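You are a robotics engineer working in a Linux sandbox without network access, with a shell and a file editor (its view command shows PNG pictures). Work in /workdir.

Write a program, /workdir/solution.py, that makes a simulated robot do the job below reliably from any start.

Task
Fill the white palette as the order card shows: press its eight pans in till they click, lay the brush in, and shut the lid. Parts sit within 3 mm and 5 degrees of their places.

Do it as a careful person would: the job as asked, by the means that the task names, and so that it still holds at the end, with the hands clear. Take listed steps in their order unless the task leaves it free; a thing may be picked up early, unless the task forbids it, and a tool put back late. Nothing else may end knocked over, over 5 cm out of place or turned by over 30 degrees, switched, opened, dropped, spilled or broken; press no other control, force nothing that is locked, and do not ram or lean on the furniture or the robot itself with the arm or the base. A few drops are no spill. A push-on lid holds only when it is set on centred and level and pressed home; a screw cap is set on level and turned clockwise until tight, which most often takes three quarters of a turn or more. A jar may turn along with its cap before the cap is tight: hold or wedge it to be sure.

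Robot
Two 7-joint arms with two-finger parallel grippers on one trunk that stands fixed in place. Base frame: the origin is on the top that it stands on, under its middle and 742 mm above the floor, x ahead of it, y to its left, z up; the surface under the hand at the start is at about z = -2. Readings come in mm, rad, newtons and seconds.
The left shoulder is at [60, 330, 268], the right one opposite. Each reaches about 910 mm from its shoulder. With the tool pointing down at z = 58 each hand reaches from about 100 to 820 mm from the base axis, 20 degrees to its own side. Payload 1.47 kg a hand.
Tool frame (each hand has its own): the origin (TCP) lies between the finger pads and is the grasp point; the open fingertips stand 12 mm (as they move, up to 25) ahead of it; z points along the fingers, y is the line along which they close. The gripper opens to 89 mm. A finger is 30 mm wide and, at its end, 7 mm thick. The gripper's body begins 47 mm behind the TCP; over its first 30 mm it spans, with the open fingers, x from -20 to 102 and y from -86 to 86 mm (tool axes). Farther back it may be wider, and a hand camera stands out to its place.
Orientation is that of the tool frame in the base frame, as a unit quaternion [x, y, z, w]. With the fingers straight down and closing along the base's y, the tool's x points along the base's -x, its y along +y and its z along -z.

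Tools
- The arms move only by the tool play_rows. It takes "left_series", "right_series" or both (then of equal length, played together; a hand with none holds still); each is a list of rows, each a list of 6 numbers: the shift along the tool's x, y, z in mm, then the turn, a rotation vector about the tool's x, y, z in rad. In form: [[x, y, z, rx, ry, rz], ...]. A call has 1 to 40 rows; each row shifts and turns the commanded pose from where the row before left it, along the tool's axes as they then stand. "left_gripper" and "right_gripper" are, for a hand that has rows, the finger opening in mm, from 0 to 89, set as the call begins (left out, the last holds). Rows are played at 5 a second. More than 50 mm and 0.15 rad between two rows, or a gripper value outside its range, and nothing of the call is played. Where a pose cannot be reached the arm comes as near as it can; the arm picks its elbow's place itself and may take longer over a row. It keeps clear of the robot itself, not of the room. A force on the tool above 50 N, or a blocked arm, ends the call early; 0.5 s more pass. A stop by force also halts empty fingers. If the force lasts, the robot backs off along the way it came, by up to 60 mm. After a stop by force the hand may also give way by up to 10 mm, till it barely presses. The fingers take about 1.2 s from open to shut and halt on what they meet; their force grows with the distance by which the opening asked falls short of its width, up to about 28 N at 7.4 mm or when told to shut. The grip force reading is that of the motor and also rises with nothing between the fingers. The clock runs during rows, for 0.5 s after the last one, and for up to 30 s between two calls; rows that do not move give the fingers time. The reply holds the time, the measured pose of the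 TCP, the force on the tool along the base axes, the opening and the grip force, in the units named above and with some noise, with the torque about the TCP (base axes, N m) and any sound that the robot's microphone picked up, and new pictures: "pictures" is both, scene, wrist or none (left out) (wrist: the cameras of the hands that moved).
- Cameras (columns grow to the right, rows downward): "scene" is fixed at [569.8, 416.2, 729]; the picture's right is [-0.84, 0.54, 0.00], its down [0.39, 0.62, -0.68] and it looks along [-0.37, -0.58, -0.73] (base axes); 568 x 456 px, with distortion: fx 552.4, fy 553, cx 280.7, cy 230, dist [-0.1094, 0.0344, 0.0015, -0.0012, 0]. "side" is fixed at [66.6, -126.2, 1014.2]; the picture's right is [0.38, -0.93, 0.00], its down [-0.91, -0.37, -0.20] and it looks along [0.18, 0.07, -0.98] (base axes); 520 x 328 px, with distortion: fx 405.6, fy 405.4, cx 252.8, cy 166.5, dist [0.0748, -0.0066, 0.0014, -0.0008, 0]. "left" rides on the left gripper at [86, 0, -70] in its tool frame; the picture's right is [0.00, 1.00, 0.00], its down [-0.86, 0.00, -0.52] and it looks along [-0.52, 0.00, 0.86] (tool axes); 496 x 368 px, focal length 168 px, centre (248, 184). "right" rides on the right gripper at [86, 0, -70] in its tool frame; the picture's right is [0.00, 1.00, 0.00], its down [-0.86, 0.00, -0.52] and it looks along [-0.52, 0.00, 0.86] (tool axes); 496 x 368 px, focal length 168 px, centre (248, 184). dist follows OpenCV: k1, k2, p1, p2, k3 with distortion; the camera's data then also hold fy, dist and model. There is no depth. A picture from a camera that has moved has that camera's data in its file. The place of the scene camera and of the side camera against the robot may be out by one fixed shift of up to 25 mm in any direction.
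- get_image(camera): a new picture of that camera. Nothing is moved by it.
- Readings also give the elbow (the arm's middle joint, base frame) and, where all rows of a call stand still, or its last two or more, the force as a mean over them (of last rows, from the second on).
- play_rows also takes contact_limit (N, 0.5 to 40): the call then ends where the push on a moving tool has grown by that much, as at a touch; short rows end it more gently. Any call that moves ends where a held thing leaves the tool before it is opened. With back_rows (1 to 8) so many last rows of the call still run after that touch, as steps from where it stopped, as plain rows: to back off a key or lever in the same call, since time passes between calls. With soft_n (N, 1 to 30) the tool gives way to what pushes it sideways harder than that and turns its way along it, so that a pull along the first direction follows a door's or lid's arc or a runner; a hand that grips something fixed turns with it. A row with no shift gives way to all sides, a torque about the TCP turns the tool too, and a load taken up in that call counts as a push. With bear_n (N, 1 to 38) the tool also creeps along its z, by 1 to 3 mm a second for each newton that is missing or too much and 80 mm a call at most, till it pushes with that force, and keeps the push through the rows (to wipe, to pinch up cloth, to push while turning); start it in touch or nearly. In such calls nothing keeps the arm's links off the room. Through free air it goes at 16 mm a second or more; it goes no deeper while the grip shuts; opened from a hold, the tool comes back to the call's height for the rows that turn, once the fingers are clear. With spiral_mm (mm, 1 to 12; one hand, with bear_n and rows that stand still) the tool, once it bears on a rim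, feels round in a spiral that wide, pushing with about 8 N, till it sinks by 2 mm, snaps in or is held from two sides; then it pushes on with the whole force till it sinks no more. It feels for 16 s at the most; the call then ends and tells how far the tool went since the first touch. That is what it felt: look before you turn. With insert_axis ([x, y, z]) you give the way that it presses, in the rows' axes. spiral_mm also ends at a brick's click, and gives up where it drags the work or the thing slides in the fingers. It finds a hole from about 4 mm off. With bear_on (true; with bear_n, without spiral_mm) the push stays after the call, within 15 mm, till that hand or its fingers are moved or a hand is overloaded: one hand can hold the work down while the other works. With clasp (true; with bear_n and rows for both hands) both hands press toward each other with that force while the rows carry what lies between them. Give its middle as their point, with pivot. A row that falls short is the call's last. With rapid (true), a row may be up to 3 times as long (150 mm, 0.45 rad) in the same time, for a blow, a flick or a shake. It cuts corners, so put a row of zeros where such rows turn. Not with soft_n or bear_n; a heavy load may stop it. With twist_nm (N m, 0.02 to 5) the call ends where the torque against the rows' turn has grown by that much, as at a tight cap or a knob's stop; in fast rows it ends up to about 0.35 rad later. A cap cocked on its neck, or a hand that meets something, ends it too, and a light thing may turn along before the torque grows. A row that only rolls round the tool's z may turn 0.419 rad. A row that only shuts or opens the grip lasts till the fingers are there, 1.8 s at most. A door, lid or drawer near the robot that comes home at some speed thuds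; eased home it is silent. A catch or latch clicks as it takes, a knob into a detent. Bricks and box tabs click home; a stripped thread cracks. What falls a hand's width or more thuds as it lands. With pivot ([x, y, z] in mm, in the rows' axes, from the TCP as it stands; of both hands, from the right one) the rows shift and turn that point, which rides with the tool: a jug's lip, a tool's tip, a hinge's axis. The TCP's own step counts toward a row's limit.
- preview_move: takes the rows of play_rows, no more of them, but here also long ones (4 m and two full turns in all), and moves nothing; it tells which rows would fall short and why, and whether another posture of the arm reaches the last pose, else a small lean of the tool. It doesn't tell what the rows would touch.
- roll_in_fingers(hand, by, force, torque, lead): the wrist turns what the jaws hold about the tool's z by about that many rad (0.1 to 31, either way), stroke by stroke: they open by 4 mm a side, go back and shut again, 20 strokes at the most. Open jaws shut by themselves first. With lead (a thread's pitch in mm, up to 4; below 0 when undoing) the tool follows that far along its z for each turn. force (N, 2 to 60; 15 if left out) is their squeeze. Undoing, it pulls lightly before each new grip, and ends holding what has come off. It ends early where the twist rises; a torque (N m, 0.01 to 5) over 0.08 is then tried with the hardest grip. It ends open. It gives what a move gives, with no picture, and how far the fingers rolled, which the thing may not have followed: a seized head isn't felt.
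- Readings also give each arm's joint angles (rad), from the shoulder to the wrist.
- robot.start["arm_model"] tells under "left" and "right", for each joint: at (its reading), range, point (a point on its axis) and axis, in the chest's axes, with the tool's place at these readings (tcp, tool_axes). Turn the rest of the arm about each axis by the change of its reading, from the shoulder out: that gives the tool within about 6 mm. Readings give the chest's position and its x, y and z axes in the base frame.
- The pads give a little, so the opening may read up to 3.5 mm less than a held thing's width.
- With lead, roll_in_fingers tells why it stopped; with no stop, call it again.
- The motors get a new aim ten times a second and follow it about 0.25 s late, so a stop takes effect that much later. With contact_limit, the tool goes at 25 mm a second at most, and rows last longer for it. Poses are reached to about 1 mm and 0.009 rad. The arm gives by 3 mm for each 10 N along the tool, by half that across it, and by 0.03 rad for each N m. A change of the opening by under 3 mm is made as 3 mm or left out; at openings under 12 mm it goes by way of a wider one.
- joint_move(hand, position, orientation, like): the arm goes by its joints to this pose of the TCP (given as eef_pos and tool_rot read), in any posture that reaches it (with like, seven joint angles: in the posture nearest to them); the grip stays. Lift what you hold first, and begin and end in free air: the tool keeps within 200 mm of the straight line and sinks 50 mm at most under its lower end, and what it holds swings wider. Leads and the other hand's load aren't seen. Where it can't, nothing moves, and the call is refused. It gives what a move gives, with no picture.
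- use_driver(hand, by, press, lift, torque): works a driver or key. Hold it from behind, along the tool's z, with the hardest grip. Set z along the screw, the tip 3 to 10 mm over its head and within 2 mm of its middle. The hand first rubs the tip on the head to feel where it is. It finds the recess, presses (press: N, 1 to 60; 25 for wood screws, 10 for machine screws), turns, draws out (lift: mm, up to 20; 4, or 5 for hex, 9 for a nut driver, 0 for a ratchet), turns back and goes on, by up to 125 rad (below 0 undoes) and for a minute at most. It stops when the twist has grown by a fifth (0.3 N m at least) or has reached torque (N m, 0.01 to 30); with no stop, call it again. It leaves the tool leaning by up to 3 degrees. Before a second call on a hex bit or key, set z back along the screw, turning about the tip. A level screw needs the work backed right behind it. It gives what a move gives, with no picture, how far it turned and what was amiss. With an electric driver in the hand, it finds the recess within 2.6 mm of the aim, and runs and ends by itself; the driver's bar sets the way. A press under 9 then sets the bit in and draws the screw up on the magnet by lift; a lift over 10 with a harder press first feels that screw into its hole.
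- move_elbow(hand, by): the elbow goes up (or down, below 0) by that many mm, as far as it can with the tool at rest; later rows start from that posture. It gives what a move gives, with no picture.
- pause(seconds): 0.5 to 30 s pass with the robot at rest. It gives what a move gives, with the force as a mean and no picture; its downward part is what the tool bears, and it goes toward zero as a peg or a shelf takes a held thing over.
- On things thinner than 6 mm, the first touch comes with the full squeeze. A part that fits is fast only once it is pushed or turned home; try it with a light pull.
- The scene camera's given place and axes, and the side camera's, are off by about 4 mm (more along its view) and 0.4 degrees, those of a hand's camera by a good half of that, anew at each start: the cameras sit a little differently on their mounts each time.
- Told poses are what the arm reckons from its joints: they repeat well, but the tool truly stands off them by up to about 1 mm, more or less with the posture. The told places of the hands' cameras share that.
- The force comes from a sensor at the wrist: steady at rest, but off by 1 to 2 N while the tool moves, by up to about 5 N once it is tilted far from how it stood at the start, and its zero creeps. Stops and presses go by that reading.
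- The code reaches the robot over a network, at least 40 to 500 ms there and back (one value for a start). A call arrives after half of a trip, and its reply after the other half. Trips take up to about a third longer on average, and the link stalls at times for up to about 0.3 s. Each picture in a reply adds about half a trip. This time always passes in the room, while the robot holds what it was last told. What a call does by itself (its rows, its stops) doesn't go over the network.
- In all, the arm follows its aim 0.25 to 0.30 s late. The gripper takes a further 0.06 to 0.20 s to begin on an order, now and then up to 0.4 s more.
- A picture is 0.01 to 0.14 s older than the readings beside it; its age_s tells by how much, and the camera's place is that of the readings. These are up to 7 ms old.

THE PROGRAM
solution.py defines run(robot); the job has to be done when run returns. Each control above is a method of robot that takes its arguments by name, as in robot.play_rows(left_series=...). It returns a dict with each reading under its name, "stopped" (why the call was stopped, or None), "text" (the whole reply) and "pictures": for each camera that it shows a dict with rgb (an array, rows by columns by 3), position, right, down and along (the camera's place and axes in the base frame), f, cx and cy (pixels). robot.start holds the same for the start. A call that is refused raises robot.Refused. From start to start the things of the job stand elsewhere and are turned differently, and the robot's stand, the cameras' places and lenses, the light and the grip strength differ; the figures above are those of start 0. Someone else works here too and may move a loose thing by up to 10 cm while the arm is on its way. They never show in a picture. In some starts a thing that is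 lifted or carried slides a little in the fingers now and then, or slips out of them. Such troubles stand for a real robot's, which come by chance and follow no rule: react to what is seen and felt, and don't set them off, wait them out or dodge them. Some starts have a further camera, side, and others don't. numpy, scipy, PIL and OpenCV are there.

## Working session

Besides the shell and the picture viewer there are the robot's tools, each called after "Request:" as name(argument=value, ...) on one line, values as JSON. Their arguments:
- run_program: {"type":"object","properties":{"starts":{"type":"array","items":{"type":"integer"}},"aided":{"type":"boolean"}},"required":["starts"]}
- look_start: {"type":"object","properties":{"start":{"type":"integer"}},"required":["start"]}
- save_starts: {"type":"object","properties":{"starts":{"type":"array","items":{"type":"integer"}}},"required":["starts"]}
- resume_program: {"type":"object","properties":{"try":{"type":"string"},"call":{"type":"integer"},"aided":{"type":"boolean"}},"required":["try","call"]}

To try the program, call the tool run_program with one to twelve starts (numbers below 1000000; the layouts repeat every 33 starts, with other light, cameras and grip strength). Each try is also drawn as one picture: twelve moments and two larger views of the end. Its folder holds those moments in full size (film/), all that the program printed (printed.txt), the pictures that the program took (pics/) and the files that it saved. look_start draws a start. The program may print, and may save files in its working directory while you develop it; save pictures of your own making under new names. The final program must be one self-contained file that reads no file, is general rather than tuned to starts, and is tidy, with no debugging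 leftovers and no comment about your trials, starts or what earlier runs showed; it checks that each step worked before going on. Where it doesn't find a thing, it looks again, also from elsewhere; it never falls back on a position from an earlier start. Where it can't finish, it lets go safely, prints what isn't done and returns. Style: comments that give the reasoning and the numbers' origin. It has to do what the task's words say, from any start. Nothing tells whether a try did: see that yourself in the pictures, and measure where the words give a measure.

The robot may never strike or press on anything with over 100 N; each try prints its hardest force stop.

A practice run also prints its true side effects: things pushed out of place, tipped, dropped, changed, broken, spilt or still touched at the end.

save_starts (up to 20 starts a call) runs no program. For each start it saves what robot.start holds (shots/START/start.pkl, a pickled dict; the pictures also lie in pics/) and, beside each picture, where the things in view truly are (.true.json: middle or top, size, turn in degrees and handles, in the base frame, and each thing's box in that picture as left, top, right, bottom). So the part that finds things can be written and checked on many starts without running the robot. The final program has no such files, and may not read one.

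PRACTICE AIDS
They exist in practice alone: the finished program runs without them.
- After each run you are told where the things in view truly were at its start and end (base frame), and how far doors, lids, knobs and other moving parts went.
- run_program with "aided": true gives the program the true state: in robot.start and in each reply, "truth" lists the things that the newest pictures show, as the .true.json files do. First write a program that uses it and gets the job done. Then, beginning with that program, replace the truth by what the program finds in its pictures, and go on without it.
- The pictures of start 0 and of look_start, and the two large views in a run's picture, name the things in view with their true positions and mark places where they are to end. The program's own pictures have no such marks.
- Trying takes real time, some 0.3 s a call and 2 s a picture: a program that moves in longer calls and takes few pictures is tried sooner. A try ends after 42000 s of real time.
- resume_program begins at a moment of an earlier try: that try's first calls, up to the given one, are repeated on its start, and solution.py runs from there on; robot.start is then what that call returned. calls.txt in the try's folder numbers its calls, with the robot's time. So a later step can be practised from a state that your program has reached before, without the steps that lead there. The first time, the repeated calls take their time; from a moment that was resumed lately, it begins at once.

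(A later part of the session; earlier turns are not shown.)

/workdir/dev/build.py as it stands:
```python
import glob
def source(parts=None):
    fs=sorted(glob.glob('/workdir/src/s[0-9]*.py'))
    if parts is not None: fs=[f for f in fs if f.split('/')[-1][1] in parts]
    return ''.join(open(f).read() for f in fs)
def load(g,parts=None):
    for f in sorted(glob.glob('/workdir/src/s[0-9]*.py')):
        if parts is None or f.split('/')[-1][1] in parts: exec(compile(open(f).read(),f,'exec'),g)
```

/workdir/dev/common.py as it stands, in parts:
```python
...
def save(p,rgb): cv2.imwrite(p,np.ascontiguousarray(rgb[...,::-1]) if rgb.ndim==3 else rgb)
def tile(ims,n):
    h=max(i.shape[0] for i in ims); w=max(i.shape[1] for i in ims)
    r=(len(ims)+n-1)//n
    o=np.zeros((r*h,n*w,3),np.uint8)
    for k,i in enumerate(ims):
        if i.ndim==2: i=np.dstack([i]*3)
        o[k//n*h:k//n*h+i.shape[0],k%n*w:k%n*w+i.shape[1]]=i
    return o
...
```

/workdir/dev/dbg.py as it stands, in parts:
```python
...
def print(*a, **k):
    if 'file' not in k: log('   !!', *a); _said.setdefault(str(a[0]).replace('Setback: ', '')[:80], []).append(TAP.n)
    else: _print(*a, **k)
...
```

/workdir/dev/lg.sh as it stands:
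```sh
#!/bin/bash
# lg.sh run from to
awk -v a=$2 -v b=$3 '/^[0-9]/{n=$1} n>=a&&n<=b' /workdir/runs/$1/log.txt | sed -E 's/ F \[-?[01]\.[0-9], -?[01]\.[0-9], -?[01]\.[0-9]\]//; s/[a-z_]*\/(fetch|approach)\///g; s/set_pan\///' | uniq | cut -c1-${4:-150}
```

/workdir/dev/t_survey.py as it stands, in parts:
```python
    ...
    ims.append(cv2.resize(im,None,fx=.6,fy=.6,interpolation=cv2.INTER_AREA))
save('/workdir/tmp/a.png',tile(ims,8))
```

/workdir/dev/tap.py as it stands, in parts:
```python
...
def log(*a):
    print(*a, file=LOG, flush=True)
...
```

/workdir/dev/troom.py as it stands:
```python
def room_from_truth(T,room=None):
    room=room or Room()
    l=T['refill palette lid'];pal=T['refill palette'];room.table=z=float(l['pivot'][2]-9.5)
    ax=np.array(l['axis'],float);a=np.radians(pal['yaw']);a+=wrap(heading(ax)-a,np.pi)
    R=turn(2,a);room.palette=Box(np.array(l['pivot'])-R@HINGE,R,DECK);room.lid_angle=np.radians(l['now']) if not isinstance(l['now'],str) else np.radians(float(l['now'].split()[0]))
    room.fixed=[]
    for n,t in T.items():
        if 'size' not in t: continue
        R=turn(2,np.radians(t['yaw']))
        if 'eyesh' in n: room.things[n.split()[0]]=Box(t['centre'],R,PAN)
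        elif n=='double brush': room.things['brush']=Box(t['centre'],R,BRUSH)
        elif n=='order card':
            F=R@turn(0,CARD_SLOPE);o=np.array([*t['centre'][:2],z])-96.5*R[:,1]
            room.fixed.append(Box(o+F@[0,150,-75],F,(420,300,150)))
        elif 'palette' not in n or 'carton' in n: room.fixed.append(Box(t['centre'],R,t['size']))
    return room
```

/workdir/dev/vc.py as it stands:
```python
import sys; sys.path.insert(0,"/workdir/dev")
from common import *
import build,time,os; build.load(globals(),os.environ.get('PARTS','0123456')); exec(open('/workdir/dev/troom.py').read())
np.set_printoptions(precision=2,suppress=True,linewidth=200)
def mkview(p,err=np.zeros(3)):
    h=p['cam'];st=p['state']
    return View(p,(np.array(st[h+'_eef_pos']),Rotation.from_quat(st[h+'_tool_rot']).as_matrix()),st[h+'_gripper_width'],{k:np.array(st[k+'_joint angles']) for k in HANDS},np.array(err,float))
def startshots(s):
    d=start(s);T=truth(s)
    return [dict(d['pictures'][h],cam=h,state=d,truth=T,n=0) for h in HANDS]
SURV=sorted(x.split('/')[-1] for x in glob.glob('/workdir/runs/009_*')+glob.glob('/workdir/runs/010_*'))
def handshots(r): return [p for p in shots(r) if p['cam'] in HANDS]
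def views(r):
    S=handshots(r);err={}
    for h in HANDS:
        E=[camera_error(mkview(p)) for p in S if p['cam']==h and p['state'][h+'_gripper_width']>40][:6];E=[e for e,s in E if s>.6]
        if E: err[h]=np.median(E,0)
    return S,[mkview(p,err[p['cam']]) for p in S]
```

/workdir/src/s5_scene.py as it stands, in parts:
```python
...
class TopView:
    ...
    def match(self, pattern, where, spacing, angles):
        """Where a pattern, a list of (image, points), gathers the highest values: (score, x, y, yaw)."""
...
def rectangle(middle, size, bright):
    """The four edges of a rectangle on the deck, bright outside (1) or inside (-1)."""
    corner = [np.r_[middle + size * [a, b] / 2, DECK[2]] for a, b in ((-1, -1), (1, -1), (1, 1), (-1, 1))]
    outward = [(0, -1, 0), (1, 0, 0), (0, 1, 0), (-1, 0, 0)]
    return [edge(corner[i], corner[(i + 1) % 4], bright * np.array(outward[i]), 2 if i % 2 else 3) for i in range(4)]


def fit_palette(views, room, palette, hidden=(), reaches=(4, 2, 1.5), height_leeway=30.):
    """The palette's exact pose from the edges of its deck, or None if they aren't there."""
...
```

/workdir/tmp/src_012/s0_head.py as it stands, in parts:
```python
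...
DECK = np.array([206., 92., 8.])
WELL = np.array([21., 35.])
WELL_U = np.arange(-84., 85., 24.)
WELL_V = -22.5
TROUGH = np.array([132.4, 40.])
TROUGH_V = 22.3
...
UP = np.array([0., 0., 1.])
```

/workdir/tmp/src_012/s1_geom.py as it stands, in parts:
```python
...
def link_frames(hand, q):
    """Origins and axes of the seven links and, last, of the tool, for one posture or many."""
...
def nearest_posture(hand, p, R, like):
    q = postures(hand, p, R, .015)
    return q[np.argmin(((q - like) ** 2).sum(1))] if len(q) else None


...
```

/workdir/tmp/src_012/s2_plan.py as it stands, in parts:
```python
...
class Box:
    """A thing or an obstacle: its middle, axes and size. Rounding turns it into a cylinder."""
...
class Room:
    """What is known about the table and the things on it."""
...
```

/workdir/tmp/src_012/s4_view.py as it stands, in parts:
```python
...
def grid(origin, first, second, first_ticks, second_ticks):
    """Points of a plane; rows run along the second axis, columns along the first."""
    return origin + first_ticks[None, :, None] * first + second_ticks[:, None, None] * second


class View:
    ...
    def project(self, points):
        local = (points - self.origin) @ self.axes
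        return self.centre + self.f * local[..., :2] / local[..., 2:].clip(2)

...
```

```bash
cd /workdir && dev/lg.sh 013_start38 85 178 175 | grep -v '# plan' | head -120
```

```text
85 pick get_image l
   # notice orange:1:3 brown:2:1
86 169.7 pick/descend l [231.6, -213.7, 71.4] w 47.7
87 172.3 pick/descend/touch l [231.6, -213.1, 37.0] w 47.7
88 175.0 pick/descend/touch l [231.9, -213.6, 27.1] w 48.0 TOUCH
89 176.0 pick l [231.7, -213.5, 30.3] w 47.7
90 178.2 pick/set_opening l [232.0, -213.6, 31.0] F [0.7, 0.4, 2.4] w 34.1
91 179.8 pick l [231.6, -213.9, 72.0] F [0.4, 0.1, -2.5] w 34.1
   # aside c0.00 l q0 t0.00 s0 ASIDE open44 [165. 105.  23.] 0.3s
92 182.0 travel/swing l [196.0, -109.0, 138.3] w 23.6 stopped (left hand): the held thing left the tool; the commanded pose is now the measured one [1.23 0.07 0.04 2.24 0.01 0
   !! Setback: stopped (left hand): the held thing left the tool; the commanded pose is now the measured one
93 186.3 etch/seek/park/travel/swing l [104.3, 600.1, 181.3] w 26.4 [-1.38 -0.66 -0.03  2.75 -0.02  1.05  0.02]
94 189.2 etch/seek/park/travel/swing l [63.5, 820.1, 239.2] w 26.4 [-2.84  0.21  1.25  1.94  0.04  1.15 -0.03]
95 194.8 seek/travel/swing r [144.4, -50.3, 119.6] w 0.0 [ 1.24 -0.45  0.04  2.81  0.02  0.78  0.85]
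96 196.0 seek/travel/swing r [145.2, -49.4, 95.0] w 0.0 [ 1.23 -0.38  0.04  2.84  0.03  0.67  0.85]
97 seek/look_at get_image r
   # notice orange:0:13 blue:0:2 brown:0:56
   # on deck brown None
98 200.8 seek/travel/swing r [289.1, -57.9, 93.5] w 0.0 [ 0.93 -0.14 -0.06  2.63 -0.01  0.65 -1.73]
99 seek/look_at get_image r
   # notice blue:2:2
   # on deck brown None
100 203.4 seek/travel/swing r [183.9, 0.7, 88.7] w 0.0 [ 1.15 -0.14  0.06  2.64  0.01  0.64 -2.41]
101 seek/look_at get_image r
   # notice orange:2:1 blue:1:3
   # on deck brown None
102 205.5 seek/travel/swing r [184.2, 1.9, 114.6] w 0.0 [ 1.15 -0.2   0.06  2.62  0.02  0.73 -2.41]
103 210.9 seek/travel/swing r [96.6, -147.8, 114.0] w 0.0 [ 1.34 -1.04  0.04  3.13  0.04  1.06  1.53]
104 seek/look_at get_image r
   # on deck brown None
105 217.4 seek/travel/swing r [283.3, -152.2, 94.2] w 0.0 [ 0.7  -0.4  -0.04  2.86 -0.02  0.68 -2.54]
106 seek/look_at get_image r
   # on deck brown None
107 219.5 seek/travel/swing r [341.0, -127.1, 88.7] w 0.0 [ 0.68 -0.16 -0.06  2.66 -0.01  0.64 -2.53]
108 226.4 seek/travel/swing r [364.6, -26.7, 86.3] w 0.0 [0.77 0.1  0.01 2.38 0.   0.66 2.73]
109 seek/look_at get_image r
   # notice blue:2:2
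   # on deck brown None
110 229.5 etch/seek/park/travel/swing r [383.3, -154.1, 102.7] w 0.0 [ 0.5  -0.12  0.    2.58  0.    0.69  2.74]
111 235.0 etch/seek/park/travel/swing r [64.0, -819.4, 238.8] w 0.0 [-2.86  0.21  1.27  1.94  0.05  1.14 -0.04]
112 238.9 seek/travel/swing l [220.6, 527.2, 147.9] w 26.4 [-0.9  -0.7   0.01  2.88  0.01  0.96 -0.04]
113 241.2 seek/travel/swing l [278.9, 262.7, 131.9] w 26.4 [ 0.3  -0.8   0.    2.97  0.    0.96 -0.15]
114 244.7 seek/travel/swing l [238.5, -269.0, 88.4] w 26.4 [ 1.25  0.67  0.04  1.5  -0.03  0.97 -1.53]
115 seek/look_at get_image l
   # notice brush:1:4
   # on deck brown None
116 248.0 seek/travel/swing l [211.4, -182.9, 96.6] w 26.4 [ 1.29  0.38 -0.01  1.95  0.01  0.82 -1.13]
117 250.2 seek/travel/swing l [56.9, -116.6, 118.5] w 26.4 [ 1.44  0.08  0.14  2.29 -0.02  0.78 -0.94]
118 252.0 seek/travel/swing l [55.7, -116.4, 93.5] w 26.4 [ 1.44  0.13  0.15  2.31 -0.03  0.7  -0.93]
119 seek/look_at get_image l
   # on deck brown None
120 254.2 seek/travel/swing l [55.2, -116.6, 154.1] w 26.4 [ 1.42  0.02  0.16  2.25 -0.    0.88 -0.95]
121 259.4 seek/travel/swing l [191.2, 51.8, 89.6] w 26.4 [ 0.56 -0.36  0.61  2.79  0.33  0.68  2.81]
122 seek/look_at get_image l
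   # notice orange:1:3
   # on deck brown None
123 266.8 seek/travel/swing l [432.6, -277.4, 89.4] w 26.4 [ 1.01  1.12  0.02  0.7  -0.02  1.32 -2.2 ]
124 seek/look_at get_image l
   # on deck brown None
125 269.8 seek/travel/swing l [407.3, -87.4, 125.2] w 26.4 [ 0.86  0.35  0.02  1.89 -0.    0.9  -2.15]
126 271.3 seek/travel/swing l [415.3, 65.9, 93.4] w 26.4 [ 0.71  0.12 -0.07  2.32  0.02  0.7  -2.1 ]
127 seek/look_at get_image l
   # on deck brown None
128 274.0 seek/travel/swing l [234.7, 99.5, 94.3] w 26.4 [ 0.92 -0.39 -0.    2.85 -0.    0.68 -2.11]
   REFUSED seek/travel/swing joint_move left it found no way there; nothing moved
   !! Setback: the left arm refuses its way: it found no way there; nothing moved
129 275.9 seek/travel/swing l [242.2, -33.8, 84.3] F [0.9, 2.3, 1.5] w 26.0 [ 1.04  0.04  0.06  2.46 -0.    0.65 -2.4 ]
130 seek/look_at get_image l
   # notice orange:2:0
   # on deck brown None
131 277.8 seek/travel/swing l [236.4, -28.4, 86.2] w 26.4 [ 1.05  0.01  0.06  2.49  0.    0.64 -2.31]
132 seek/look_at get_image l
   # on deck brown None
133 280.6 etch/seek/park/travel/swing l [236.9, -28.2, 197.2] w 26.4 [ 1.03 -0.2   0.07  2.35  0.02  0.99 -2.33]
134 286.1 etch/seek/park/travel/swing l [63.2, 819.6, 239.4] w 26.4 [-2.84  0.2   1.25  1.94  0.06  1.14 -0.04]
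135 291.6 seek/travel/swing r [267.5, -133.8, 86.8] w 0.0 [ 1.16 -0.41 -0.45  2.86 -0.28  0.67 -2.82]
136 seek/look_at get_image r
   # on deck brown None
137 293.8 seek/travel/swing r [267.6, -133.8, 111.9] w 0.0 [ 1.15 -0.49 -0.43  2.83 -0.28  0.78 -2.81]
138 296.1 seek/travel/swing r [195.2, -61.8, 133.3] w 0.0 [ 1.1  -0.45 -0.    2.76  0.    0.83 -1.69]
139 302.1 seek/travel/swing r [139.6, -47.9, 89.0] w 0.0 [ 1.06 -0.36  0.26  2.84  0.15  0.66  2.8 ]
140 seek/look_at get_image r
   # on deck brown None
141 305.7 seek/travel/swing r [174.2, -51.9, 135.7] w 0.0 [ 1.19 -0.46 -0.01  2.76 -0.    0.83  1.46]
142 307.1 seek/travel/swing r [194.4, -142.9, 127.2] w 0.0 [ 0.92 -0.78  0.03  2.98  0.03  0.93  1.11]
143 308.3 seek/travel/swing r [195.3, -143.3, 102.6] w 0.0 [ 0.92 -0.71  0.03  3.02  0.03  0.82  1.11]
144 seek/look_at get_image r
   # on deck brown None
145 314.4 etch/seek/park/travel/swing r [63.2, -819.7, 238.7] w 0.0 [-2.84  0.21  1.25  1.94  0.05  1.14 -0.04]
146 319.8 seek/travel/swing l [196.3, 545.6, 150.4] w 26.4 [-0.99 -0.7  -0.02  2.87 -0.01  0.97 -0.03]
147 321.9 seek/travel/swing l [289.3, 328.0, 133.7] w 26.4 [ 0.01 -0.8   0.    2.97 -0.    0.97 -0.16]
148 324.0 seek/travel/swing l [276.9, 68.1, 103.5] w 26.4 [ 0.85 -0.22  0.03  2.68  0.01  0.69 -0.05]
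149 326.8 seek/travel/swing l [417.0, -56.2, 89.2] w 26.4 [ 0.76  0.36  0.06  2.   -0.03  0.78 -1.59]
150 seek/look_at get_image l
   # on deck brown None
151 331.3 seek/travel/swing l [175.4, -243.4, 90.9] w 26.4 [ 1.38  0.54 -0.    1.71  0.    0.9   0.63]
152 seek/look_at get_image l
   # on deck brown None
153 333.5 seek/travel/swing l [156.2, -196.3, 96.3] w 26.4 [ 1.4   0.38 -0.01  1.95  0.    0.82  0.76]
154 335.0 seek/travel/swing l [-12.0, -127.0, 88.4] w 26.4 [ 1.33  0.2   0.41  2.25 -0.13  0.71  0.83]
155 seek/look_at get_image l
   # on deck brown None
156 337.4 seek/travel/swing l [104.0, -157.7, 128.0] w 26.4 [ 1.43  0.19  0.05  2.11 -0.01  0.84  1.15]
157 339.4 seek/travel/swing l [114.7, 112.8, 91.2] w 26.4 [ 1.33 -0.7   0.    3.06 -0.    0.78  1.15]
158 seek/look_at get_image l
   # on deck brown None
159 341.7 etch/seek/park/travel/swing l [115.0, 112.0, 151.9] w 26.4 [ 1.29 -0.86  0.04  2.94  0.03  1.06  1.12]
160 347.3 etch/seek/park/travel/swing l [63.5, 820.1, 239.0] w 26.4 [-2.84  0.21  1.25  1.93  0.05  1.15 -0.04]
161 352.2 seek/travel/swing r [409.7, -347.7, 86.5] w 0.0 [ 0.61 -0.18 -0.68  2.65 -0.19  0.64 -2.84]
162 seek/look_at get_image r
   # on deck brown None
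163 357.4 seek/travel/swing r [321.9, 41.6, 90.9] w 0.0 [ 1.03  0.16 -0.07  2.28  0.01  0.7   0.19]
164 seek/look_at get_image r
   # on deck brown None
165 361.9 seek/travel/swing r [-21.5, 218.7, 95.8] w 0.0 [ 1.73  0.43 -0.01  1.86  0.01  0.84  2.65]
166 seek/look_at get_image r
   # on deck brown None
167 366.7 seek/travel/swing r [75.8, 83.9, 147.1] w 0.0 [ 1.49 -0.08  0.04  2.37  0.    0.84  0.35]
168 372.0 seek/travel/swing r [-69.6, -479.1, 109.4] w 0.0 [-2.23 -0.94 -0.07  3.1  -0.07  0.98 -2.33]
169 seek/look_at get_image r
```

```bash
cd /workdir && ls runs/013_start38 | head; cat > tmp/a.py <<'E'
exec(open('/workdir/dev/vc.py').read())
S=handshots('013_start38')
last={}
for p in S:
    for n in p['seen']:
        t=p['truth'][n]
        if 'centre' not in t: continue
        c=np.array(t['centre'])
        if n in last and np.linalg.norm(c-last[n])>4: print(p['n'],n,c,t.get('yaw'),t.get('tilt'))
        last[n]=c
print({n:c for n,c in last.items()})
E
python tmp/a.py
```

```text
calls.txt
film
film.png
log.txt
pics
printed.txt
shots.pkl
solution.py
35 purple eyeshadow pan [ 256. -214.   48.] 0.0 0
39 purple eyeshadow pan [ 257. -211.   11.] 0.0 1
53 purple eyeshadow pan [ 257. -214.    6.] 0.0 0
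61 brown eyeshadow pan [ 233. -215.   48.] 0.0 0
65 brown eyeshadow pan [ 233. -211.   11.] 0.0 0
85 brown eyeshadow pan [ 232. -214.    8.] 0.0 0
97 refill palette [ 200. -153.    4.] 11.0 1
97 orange eyeshadow pan [137. -83.   2.] -42.0 0
97 brown eyeshadow pan [ 191. -165.   11.] -169.0 168
97 purple eyeshadow pan [ 263. -164.    8.] 11.0 1
97 refill palette lid [184. -68.  33.] None None
130 refill palette [ 190. -181.    3.] 4.0 0
130 brown eyeshadow pan [ 179. -193.   10.] -176.0 167
130 purple eyeshadow pan [ 251. -200.    6.] 4.0 0
130 refill palette lid [184. -96.  35.] None None
179 refill palette [ 146. -398.    3.] -126.0 0
179 double brush [ -47. -641. -737.] -27.0 46
179 brown eyeshadow pan [ 144. -382.   10.] 54.0 167
179 purple eyeshadow pan [  93. -434.    6.] -126.0 0
179 refill palette lid [ 215. -447.   34.] None None
253 teal eyeshadow pan [ 210. -214.   45.] -180.0 0
{'refill palette': array([ 146., -398.,    3.]), 'double brush': array([ -47., -641., -737.]), 'white eyeshadow pan': array([ 295., -453.,    2.]), 'pink eyeshadow pan': array([228.,  16.,   2.]), 'gold eyeshadow pan': array([  31., -127.,    2.]), 'orange eyeshadow pan': array([137., -82.,   2.]), 'teal eyeshadow pan': array([ 210., -214.,   45.]), 'brown eyeshadow pan': array([ 144., -382.,   10.]), 'purple eyeshadow pan': array([  93., -434.,    6.]), 'black eyeshadow pan': array([93., 22.,  2.]), 'order card': array([ 548., -143.,  130.]), 'refill palette lid': array([ 215., -447.,   34.]), 'blue eyeshadow pan': array([193., -40.,   2.]), 'carton of empty palettes': array([459., 314.,  52.]), 'brush stand': array([ 344., -530.,    5.]), 'carton of blotters': array([373., 663.,  47.]), 'green eyeshadow pan': array([ 346., -417.,    2.]), 'carton of brushes': array([ 641., -578.,   42.]),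 'blotter cup': array([ 61., 760.,  42.])}
```

```bash
cd /workdir && dev/lg.sh 013_start38 21 85 165 | grep -v '# plan.*none' | cut -c1-165 | awk '!/feel_into_well [lr]/' | tail -62
```

```text
36 75.7 descend r [260.2, -210.2, 72.3] w 34.1
37 78.3 descend/touch r [260.2, -210.6, 37.9] w 34.1
38 80.2 descend/touch r [259.9, -210.5, 33.6] w 34.1 TOUCH
39 set_pan get_image r
   # palette [ 195.79 -192.34   -2.86] 0.45 moved [0.23 0.02 0.29] err [-0.6 -0.3 -0.4]
   # held purple shift -1.00 [ 257. -210.   10.] err [ 0.4 -0.6 -0.8] 0deg tilt 1
41 84.9 feel_into_well/touch r [260.0, -214.4, 30.9] w 34.1 TOUCH
   # feel purple True tries 1 at tool xyz [-0.74  0.04  2.69] target [ 259.26 -214.44   33.59]
42 86.7 release/set_opening r [260.0, -214.4, 30.8] w 40.9
43 87.9 set_pan r [259.2, -214.5, 42.4] w 40.9
44 89.7 set_opening r [259.3, -214.4, 42.4] w 0.0
45 91.7 touch r [259.4, -214.7, 36.8] w 0.0 TOUCH
46 93.2 press r [260.2, -213.9, 35.5] F [-2.5, -1.2, 8.8] w 0.0 heard: snap
47 94.4 press r [259.4, -214.4, 38.0] w 0.0
48 95.8 set_pan r [259.6, -210.8, 73.1] w 0.0
   # plan brown c0.30 l q0 t0.00 s4 final open48 lid 125 0.2s
   # plan black c3.10 l q1 t0.80 s0 ASIDE open34 lid 125 0.6s
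49 101.4 park/travel/swing r [63.4, -819.7, 239.2] w 0.0 [-2.85  0.2   1.26  1.94  0.05  1.14 -0.04]
50 103.0 set_opening l [64.2, 819.4, 238.9] w 48.0
51 111.0 travel/swing l [254.6, 55.5, 223.7] w 48.0 [ 0.95 -0.45  0.01  2.48  0.    1.11 -1.17]
52 113.6 travel/swing l [365.6, -215.2, 64.2] w 48.0 [ 1.02  0.71  0.05  1.51 -0.05  0.92 -2.57]
53 pick get_image l
54 115.2 pick/descend l [365.5, -215.0, 64.5] w 48.0
55 117.8 pick/descend/touch l [365.1, -214.8, 30.4] w 48.0
56 120.5 pick/descend/touch l [364.9, -215.0, 20.5] w 48.0 TOUCH
57 121.5 pick l [364.7, -214.7, 24.9] w 48.0
58 123.7 pick/set_opening l [364.7, -214.9, 25.1] w 34.1
59 125.3 pick l [365.0, -214.1, 65.0] w 34.1
60 130.7 travel/swing l [228.0, -214.8, 70.7] w 34.1 [ 1.3   0.52 -0.03  1.81  0.02  0.81  1.27]
61 hover get_image l
   # palette [ 196.14 -191.82   -2.93] 0.04 moved [ 0.36  0.52 -0.07] err [ 0.1  0.2 -0.4]
   # held brown shift 1.20 [ 233. -215.   48.] err [ 0.1  0.1 -0.1] 0deg tilt 0
62 132.3 descend l [227.1, -210.4, 72.8] w 34.1
63 134.9 descend/touch l [227.0, -210.4, 38.1] w 34.1
64 137.0 descend/touch l [227.3, -211.4, 34.0] w 34.1 TOUCH
65 set_pan get_image l
   # palette [ 196.22 -191.78   -2.87] 0.1 moved [0.09 0.04 0.06] err [ 0.1  0.2 -0.4]
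   # held brown shift 0.10 [ 232. -211.   10.] err [-0.5 -0.5 -0.9] 0deg tilt 0
67 141.9 feel_into_well/touch l [226.7, -213.5, 30.8] w 34.1 TOUCH
   # feel brown True tries 1 at tool xyz [-0.37 -0.66  3.2 ] target [ 227.07 -214.16   34.  ]
68 143.2 release/set_opening l [226.7, -213.5, 30.6] w 40.9
69 144.4 set_pan l [226.6, -213.1, 42.8] w 40.9
70 146.2 set_opening l [226.6, -213.2, 42.7] w 0.0
71 148.3 touch l [226.8, -213.3, 36.8] w 0.0 TOUCH
72 149.7 press l [227.0, -214.1, 36.9] F [-0.2, 3.3, 7.4] w 0.0
73 151.2 press l [227.1, -214.0, 36.8] F [-0.8, 3.6, 10.4] w 0.0
74 152.6 press l [227.0, -214.0, 36.8] F [-0.4, 4.3, 13.4] w 0.0
75 154.0 press l [227.0, -214.0, 36.7] F [-1.2, 6.4, 17.0] w 0.0
76 155.4 press l [227.0, -214.0, 36.7] F [-1.3, 5.9, 19.4] w 0.0
77 156.8 press l [227.0, -213.9, 36.6] F [-1.0, 5.9, 22.3] w 0.0
78 158.3 press l [226.9, -213.9, 36.6] F [-0.1, 5.0, 23.3] w 0.0
79 159.7 press l [226.9, -213.8, 36.6] F [-0.6, 4.0, 25.4] w 0.0
80 161.1 press l [226.9, -213.8, 36.5] F [-1.0, 5.0, 27.3] w 0.0
81 162.7 press l [226.6, -212.7, 38.2] w 0.0
82 164.1 set_pan l [227.0, -210.5, 72.5] w 0.0
   !! Setback: the brown pan didn't click
   # plan brown c1.20 l q0 t0.00 s0 ASIDE open48 lid 125 0.4s
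   # plan black c2.95 l q1 t0.80 s0 ASIDE open34 lid 125 0.7s
83 166.2 travel/swing l [231.8, -213.9, 71.8] w 0.0 [ 1.28  0.52 -0.02  1.81  0.01  0.81  1.26]
84 168.1 set_opening l [231.6, -213.7, 71.4] w 47.7
85 pick get_image l
   # notice orange:1:3 brown:2:1
```

View /workdir/runs/013_start38/film.png

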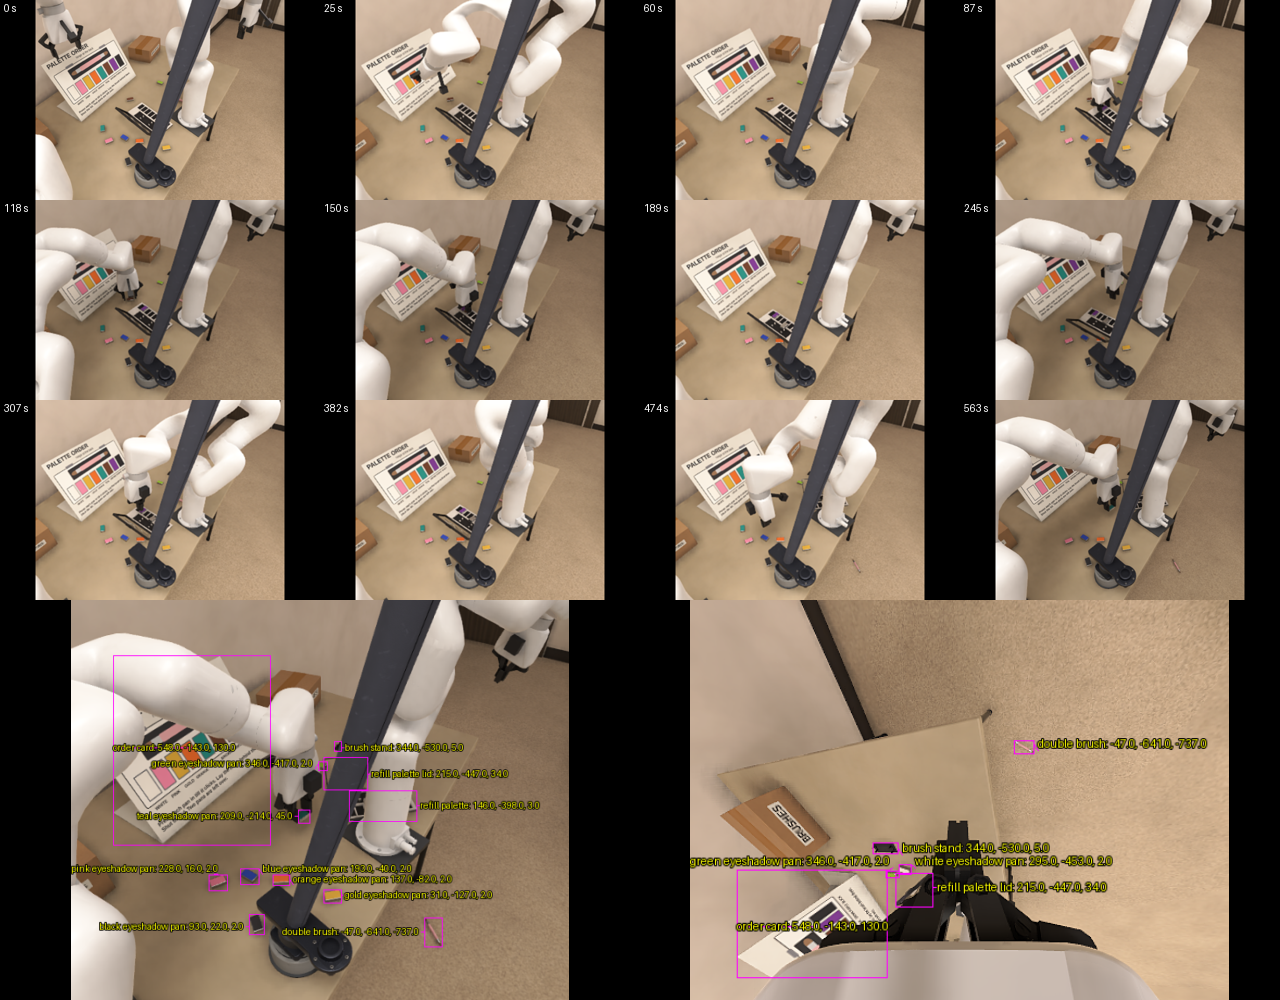

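```bash
cd /workdir && cat > dev/legs.py <<'E'
exec(open('/workdir/dev/vc.py').read())
import re
def legs(run):
    L=open(f'/workdir/runs/{run}/log.txt').read().split('\n');q={};out=[];n=0
    for i,l in enumerate(L):
        m=re.match(r'(\d+) ([\d.]+) (\S+) ([lr]) \[',l)
        if m:
            h='left' if m[4]=='l' else 'right';n=int(m[1]);t=float(m[2])
            if 'travel/swing' in m[3]:
                b=np.array(l[l.rindex('[')+1:-1].split(),float)
                if q.get(h) is not None and len(b)==7: out.append((n,h,q[h],b,'ok',t-t0))
                q[h]=b if len(b)==7 else None
            else:
                p=np.array(eval(l[m.end()-1:l.index(']',m.end())+1]))
                if q.get(h) is not None: q[h]=nearest_posture(h,p,link_frames(h,q[h])[-1][1],q[h])
            t0=t
        elif 'REFUSED' in l:
            h='left' if ' left ' in l else 'right';s=' '.join(L[i:i+4]);m=re.findall(r'\[([^\]]*)\]',s)
            b=[np.array(x.split(),float) for x in m if len(x.split())==7 and ',' not in x]
            if b and q.get(h) is not None: out.append((n,h,q[h],b[0],'REFUSED',0))
    return out
def stats(h,a,b):
    p=link_frames(h,np.linspace(a,b,40))[-1][0];d=p[-1]-p[0];s=((p-p[0])@d/(d@d+1e-9)).clip(0,1)
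    return np.linalg.norm(p-p[0]-s[:,None]*d,axis=1).max(),min(p[0,2],p[-1,2])-p[:,2].min(),p
if __name__=='__main__':
  seen=set();ok=[]
  for r in sorted(x.split('/')[-1] for x in glob.glob('/workdir/runs/%s*'%sys.argv[1])):
    for n,h,a,b,k,t in legs(r):
        dev,sink,p=stats(h,a,b)
        if k=='ok': ok.append((dev,sink,abs(a-b).max(),t,r,n))
        elif (r,n) not in seen: seen.add((r,n));print(r,n,h[0],a,b,p[0].round(),p[-1].round(),'dev %.0f sink %.0f'%(dev,sink))
  print(len(ok));print([(round(o[0]),round(o[1]),o[4][9:],o[5]) for o in sorted(ok)[-14:]]);print([(round(o[0]),round(o[1]),o[4][9:],o[5]) for o in sorted(ok,key=lambda o:o[1])[-8:]])
E
grep -h -A3 REFUSED runs/013_start53/log.txt | head -5 | cut -c1-300; python dev/legs.py 013
```

```text
   REFUSED set_pan/fetch/lay_aside/approach/travel/swing joint_move left it found no way there; nothing moved
   !! Setback: the left arm refuses its way: it found no way there; nothing moved
   # aside c0.09 l q1 t-0.62 s0 ASIDE open30 [348. 146.  30.] 0.3s
115 241.9 recover/lay_aside/approach/travel/swing l [307.3, 508.5, 267.1] F [0.1, 1.0, 0.4] w 19.9 [ 0.84  1.2  -2.44  2.66 -1.9  -1.46 -1.39]
   REFUSED recover/lay_aside/approach/travel/swing joint_move left it found no way there; nothing moved
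013_start35 382 l [ 1.44  0.42  0.03  1.9  -0.02  0.82 -2.26] [ 1.48  0.04 -0.07  2.42  0.    0.68  1.21] [ 118. -214.   92.] [127. -81.  95.] dev 5 sink 0
013_start38 128 l [ 0.92 -0.39 -0.    2.85 -0.    0.68 -2.11] [ 1.04  0.04  0.06  2.46 -0.    0.65 -2.4 ] [235. 100.  95.] [243. -31.  83.] dev 9 sink 0
013_start38 174 r [ 1.39  0.43  0.01  1.89 -0.01  0.82  2.8 ] [ 1.49  0.05  0.04  2.29 -0.    0.8   1.93] [154. 212.  89.] [ 78. 113. 129.] dev 7 sink 0
013_start53 114 l [ 0.83  1.24 -2.39  2.74 -1.83 -1.45 -1.45] [ 0.84  1.2  -2.44  2.66 -1.9  -1.46 -1.39] [307. 508. 242.] [307. 507. 266.] dev 0 sink 0
013_start55 23 r [ 1.09 -0.05  0.17  2.38  0.02  0.81  1.5 ] [ 1.29  0.34 -0.03  1.88  0.01  0.92 -0.96] [186.  66. 137.] [225. 188. 135.] dev 6 sink 0
013_start55 25 r [ 1.27  0.74  0.08  1.36 -0.07  1.04 -2.73] [ 1.26  0.35  0.04  1.88 -0.01  0.92 -1.77] [218. 298.  97.] [206. 192. 129.] dev 5 sink 0
469
[(288, 5, '35', 423), (289, 27, '38', 51), (289, 0, '38', 174), (292, 0, '38', 93), (308, 0, '38', 160), (324, 0, '35', 240), (335, 0, '38', 198), (335, 0, '38', 95), (336, 0, '38', 194), (339, 8, '38', 134), (354, 24, '35', 415), (382, 7, '35', 314), (383, 0, '55', 23), (403, 0, '38', 168)]
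[(42, 32, '49', 21), (36, 32, '55', 13), (43, 32, '53', 10), (35, 32, '61', 12), (43, 32, '38', 11), (35, 33, '53', 11), (36, 34, '35', 12), (156, 107, '53', 103)]
```

```bash
cd /workdir && for r in 49 61 35; do echo == $r; grep -E 'press [lr]|!!|# feel' runs/013_start$r/log.txt | awk '/press/{f=$0; sub(/.*F \[/,"",f); sub(/\].*/,"",f); split(f,a,", "); if(a[3]>m)m=a[3]; if($0~/snap|click/){s=" SNAP"}; n=$1; next} {if(m>0)printf("   [%s] max %.0f%s\n",n,m,s); m=0;s=""; print}' | cut -c1-72 | paste -sd' ' | sed -E 's/ +/ /g; s/# feel/\n/g; s/at tool xyz//g; s/target[^[]*\[[^[]*//g; s/Setback: //g' | cut -c1-330; done
```

```text
== 49
 
 orange True tries 1  [-0.26 -0.18 2.4 ] [54] max 23 SNAP 
 gold True tries 11  [-1.39 -0.26 1.7 ] [105] max 22 SNAP 
 pink True tries 1  [-0.04 -0.63 1.4 ] [133] max 22 SNAP 
 teal True tries 1  [-0.21 -0.49 3.8 ] [165] max 34 SNAP 
 brown True tries 1  [-0.12 0.05 2.2 ] [191] max 6 SNAP 
 purple True tries 1  [-0.18 -0.06 2.8 ] [226] max 25 !! the purple pan didn't click !! the palette isn't where it was 
 purple True tries 1  [ 0.05 -0.09 1.5 ] [303] max 27 SNAP !! the palette isn't where it was 
 black False tries 14  [-2.12 0.5 0.9 ] [-1.92 0.6 1.4 ] [451] max 26 !! the black pan didn't click 
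 black False tries 14  [-0.2 -0.66 0.1 ] [-0.74 -0.36 1.4 ] [622] max 27 !! the black pan didn't click !! stopped (left hand): the held thing left the tool; the co !! neither hand can reach the black one !! neither hand can reach the black one !! Not done: the white pan, the black pan, the brush, the lid
== 61
 
 white True tries 4  [-0.52 -0.03 2.7 ] [59] max 23 SNAP 
 pink True tries 1  [-0.53 -0.27 1.9 ] [95] max 26 !! the pink pan didn't click 
 pink True tries 1  [-0.3 -0.33 2.8 ] [146] max 26 !! the pink pan didn't click 
 pink True tries 1  [-0.24 -0.14 1.59] [195] max 26 !! the pink pan didn't click 
 pink True tries 1  [-0.26 -0.58 2.6 ] [244] max 26 !! the pink pan didn't click 
 pink True tries 1  [ 0.04 -0.3 3.81] [293] max 26 !! the pink pan didn't click 
 pink True tries 1  [-0.03 -0.39 2.5 ] [342] max 26 !! the pink pan didn't click 
 gold True tries 1  [-0.35 -0.48 3.5 ] [374] max 26 SNAP 
 orange True tries 1  [-0.2 -0.15 2.7 ] [406] max 28 !! the orange pan didn't click 
 orange True tries 1  [ 0.02 -0.49 2.6 ] [453] max 26 SNAP 
 teal False tries 14  [-0.73 0.28 0.3 ] [0.88 0.25 3.8 ] [547] max 27 !! the teal pan didn't click 
 teal True tries 1  [-0.05 -0.07 2.6 ] [594] max 28 SNAP 
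 brown True tries 1  [-0.07 0.54 3. ] [624] max 19 SNAP !! the fingers are stopped on their way to the lid !! stopped (right hand): the held thing left the tool; the c 
 purple True tries 1  [ 0.45 -0.55 1.7 ] [692] max 28 SNAP 
 black True tries 1  [-0.08 0.04 2.8 ] [741] max 38 SNAP !! Not done: the pink pan, the brush, the lid
== 35
 
 brown True tries 1  [ 0.49 -0.16 2.1 ] [52] max 28 SNAP 
 teal True tries 1  [ 0.32 -0.13 3.69] [79] max 18 SNAP 
 orange True tries 4  [-1.18 -0.15 1.3 ] [116] max 29 SNAP 
 gold True tries 13  [-0.71 0.3 1.5 ] [169] max 24 SNAP !! the fingers missed the pink one 
 pink True tries 1  [0.45 0.15 2.8 ] [217] max 28 SNAP !! the fingers missed the purple one 
 purple True tries 1  [0.41 0.57 2.6 ] [276] max 30 SNAP 
 black True tries 1  [ 0.69 -0.07 2.8 ] [309] max 28 SNAP 
 white True tries 1  [-0. -0.35 1.4 ] [359] max 20 SNAP !! the hand feels no ground !! the hand feels no ground !! the left arm refuses its way: it found no way there; noth !! the palette isn't where it was !! the palette isn't in sight [433] max 12 SNAP !! The palette is filled and shut.
```

```bash
cd /workdir && dev/lg.sh 013_start35 127 162 140 | grep -vE 'feel_into_well [lr]' | cut -c1-130 | sed 's/feel_into_well.//; s/ w 3[0-9.]* TOUCH//' ; dev/lg.sh 013_start61 462 498 140 | grep -vE 'feel_into_well [lr]'| sed 's/feel_into_well.//; s/ w 3[0-9.]* TOUCH//' | head -16; dev/lg.sh 013_start49 316 500 140 | grep -E '# (held|palette|feel)|!!' | head -20
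cat > tmp/a.py <<'E'
exec(open('/workdir/dev/vc.py').read())
ims=[]
for r,ns in (('013_start35',(40,170)),('013_start49',(60,80)),('013_start49',(320,440)),('013_start61',(462,480))):
    S,V=views(r)
    for p,v in zip(S,V):
        if 'held' in p and 'hover' not in p['tag'] and ns[0]<=p['n']<=ns[1]:
            name,c,R,found=p['held']
            pts=grid(c+5*UP,R[:,0],R[:,1],np.arange(-26,26,.2),np.arange(-28,28,.2))
            im=cv2.remap(p['rgb'],v.project(pts).astype(np.float32),None,cv2.INTER_CUBIC)
            s=(found-c)@R[:,0]
            for x in (s-10,s+10): cv2.line(im,(int((x+26)*5),120),(int((x+26)*5),160),(0,255,0),1)
            cv2.putText(im,'%s %d %s'%(r[9:],p['n'],p['cam'][0]),(2,12),0,.45,(255,0,0),1);ims.append(im)
save('tmp/a.png',tile(ims,4))
E
python tmp/a.py
```

```text
127 214.3 travel/swing l [325.9, -70.2, 71.8] w 33.9 [ 0.97  0.27  0.01  2.19 -0.    0.68  2.48]
128 hover get_image l
   # palette [306.04 -29.5   -2.27] 85.59 moved [ 0.19  0.   -0.82] err [ 0.1 -0.2 -0.8]
   # held gold shift -1.40 [326. -68.  49.] err [-1.9 -0.2  0.3] -0deg tilt 0
129 216.5 descend l [321.4, -69.1, 73.7] w 33.9
130 218.9 descend/touch l [321.7, -69.2, 38.8] w 33.9
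131 220.6 descend/touch l [321.8, -69.5, 35.1]
132 set_pan get_image l
   # palette [306.28 -29.21  -1.18] 85.44 moved [ 0.31 -0.22  1.09] err [ 0.6 -0.4  0.3]
   # held gold shift -1.60 [322. -69.  12.] err [-3.8 -0.2 -1.2] -0deg tilt 0
134 224.2 touch l [326.3, -67.1, 35.1]
136 227.5 touch l [325.6, -67.8, 35.3]
138 230.6 touch l [325.1, -66.9, 35.1]
140 233.5 touch l [326.4, -68.1, 35.2]
142 236.5 touch l [325.5, -66.4, 35.1]
144 239.6 touch l [326.1, -67.9, 34.9]
146 243.1 touch l [325.7, -69.0, 34.0]
148 246.0 touch l [325.6, -65.7, 34.9]
150 249.4 touch l [326.1, -68.4, 34.0]
152 252.6 touch l [325.8, -66.0, 35.0]
154 255.7 touch l [326.7, -66.3, 35.1]
156 258.7 touch l [324.5, -67.2, 35.0]
158 262.1 touch l [326.0, -68.3, 33.6]
   # feel gold True tries 13 at tool xyz [-0.71  0.3   1.5 ] target [325.75 -67.57  35.1 ]
159 263.3 release/set_opening l [325.6, -66.7, 33.6] w 40.9
160 264.4 set_pan l [325.8, -67.3, 45.3] w 40.9
161 265.9 set_opening l [325.8, -67.2, 45.1] w 0.0
162 268.0 touch l [325.8, -67.2, 38.4] w 0.0 TOUCH
462 725.7 pick/set_opening r [323.5, 260.1, 19.1] w 34.1
463 727.2 pick r [323.7, 259.7, 58.8] w 34.1
464 728.9 travel/swing r [339.6, 139.3, 64.9] w 34.1 [ 0.99  0.47  0.05  1.91 -0.04  0.76 -2.03]
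465 hover get_image r
   # palette [355.03 116.02  -8.28] -182.85 moved [-0.07 -0.03  0.28] err [ 0.3 -0.1  1.2]
   # held teal shift -1.00 [345. 139.  42.] err [-0.8  1.   0.4] 0deg tilt 0
466 730.3 descend r [338.7, 135.5, 67.3] w 34.1
467 732.8 descend/touch r [338.7, 136.0, 33.2] w 34.1
468 734.8 descend/touch r [338.5, 135.6, 27.9]
469 set_pan get_image r
   # palette [354.71 116.13  -8.63] -182.84 moved [ 0.33 -0.09 -0.35] err [ 0.6 -0.2  0.9]
   # held teal shift -2.00 [346. 135.   4.] err [-3.6  0.6 -0.6] 0deg tilt 0
471 738.5 touch r [337.5, 139.6, 27.9]
473 741.7 touch r [336.4, 139.4, 28.0]
475 745.0 touch r [336.5, 140.3, 27.9]
477 748.3 touch r [337.6, 139.4, 28.0]
   # palette None
   !! Setback: the palette isn't where it was
   # palette [310.81 -92.32  -0.99] -81.47 moved [ 0.29 -0.23  0.02] err [-0.4  1.4  1.5]
   # palette [309.61 -93.53  -1.12] -81.42 moved [ 1.02 -1.37 -0.12] err [0.5 0.  1.4]
   # held black shift 0.10 [ 302. -178.   48.] err [-0.  -0.5 -1.1] 1deg tilt 0
   # palette [309.82 -96.26  -1.74] -81.33 moved [ 2.72 -0.21 -0.63] err [ 3.2 -0.2  0.8]
   # held black shift -0.70 [ 304. -179.   11.] err [-0.3 -0.1 -0.7] 1deg tilt 0
   # feel black False tries 14 at tool xyz [-2.12  0.5   0.9 ] target [ 300.91 -187.62   35.6 ]
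   !! Setback: the black pan doesn't go into its well
   # palette [309.49 -93.29  -1.31] -81.4 moved [-2.98  0.13  0.43] err [ 0.3 -0.1  1.2]
   # held black shift 0.30 [ 300. -183.   48.] err [0.7 0.6 0.4] 0deg tilt 0
   # palette None
   !! Setback: the palette isn't where it was
   # palette [309.24 -91.03  -0.52] -81.45 moved [0.12 0.06 0.79] err [-2.  0.  2.]
   # palette [309.44 -93.45  -1.12] -81.43 moved [ 2.42 -0.16 -0.6 ] err [ 0.4 -0.1  1.4]
   # held black shift -0.50 [ 299. -177.   50.] err [0.2 0.1 0.5] 1deg tilt 1
   # palette [309.71 -96.46  -1.33] -81.51 moved [ 3.02 -0.18 -0.21] err [ 3.5 -0.3  1.2]
   # held black shift -0.60 [ 304. -179.   12.] err [-0.2 -0.1 -0.3] 1deg tilt 0
   # feel black True tries 10 at tool xyz [-1.92  0.6   1.4 ] target [ 300.79 -188.01   35.  ]
   !! Setback: the black pan didn't click
```

View /workdir/tmp/a.png

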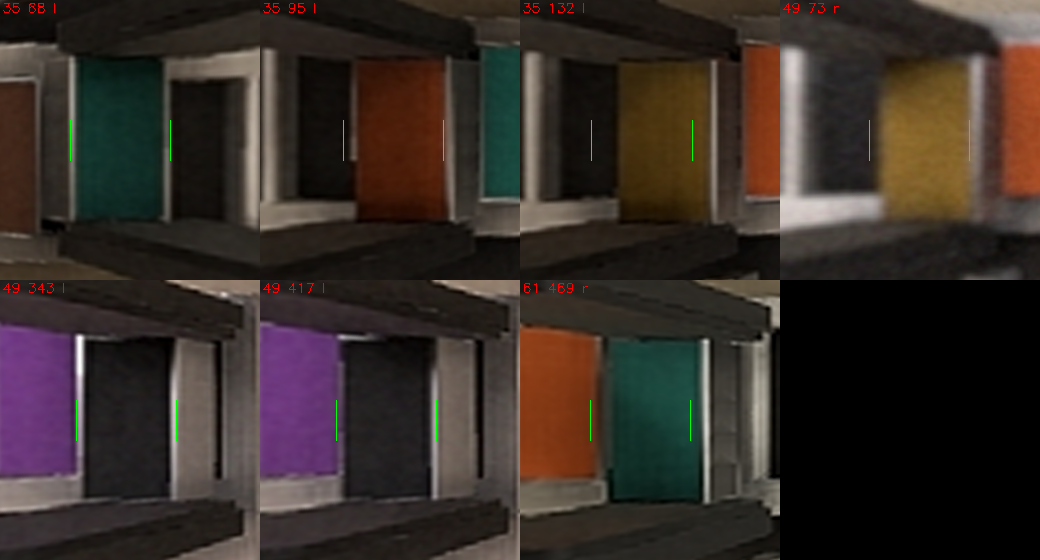

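```bash
cd /workdir && cat > dev/pal.py <<'E'
exec(open('/workdir/dev/vc.py').read())
def palroom(p):
    c,R,filled,lid,hid=p['pal'];room=Room();room.palette=Box(c,R,DECK);room.filled=filled;room.lid_angle=lid;room.table=c[2]
    return room,[Box(*h) for h in hid]
def truepal(p): return room_from_truth(p['truth']).palette
def draw(p,v,pal,k=3,crop=None):
    im=cv2.resize(p['rgb'],None,fx=k,fy=k,interpolation=cv2.INTER_CUBIC)
    E=rectangle((0,TROUGH_V),TROUGH,1)+rectangle((0,0),DECK[:2],-1)
    for u in WELL_U: E+=rectangle((u,WELL_V),WELL,1)
    for x in (v.project(pal.p+np.concatenate(E)[:,0]@pal.R.T)+.5)*k-.5: cv2.circle(im,tuple(int(round(a)) for a in x),1,(0,255,0),-1)
    return im
E
cat > tmp/a.py <<'E'
exec(open('/workdir/dev/pal.py').read())
S,V=views('013_start49');ims=[]
for p,v in zip(S,V):
    if 'pal' in p and p['n']>200:
        room,hid=palroom(p);f=fit_palette([v],room,room.palette,hid)
        if p['n']==343 or (f is None and len(ims)<4 and 'seek' not in p['tag']):
            print(p['n'],p['tag'],f is None);ims.append(draw(p,v,f or room.palette,2)[:640,180:820])
save('tmp/a.png',tile(ims,2))
E
python tmp/a.py
```

```text
319 set_pan True
343 set_pan False
393 set_pan True
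532 set_pan True
```

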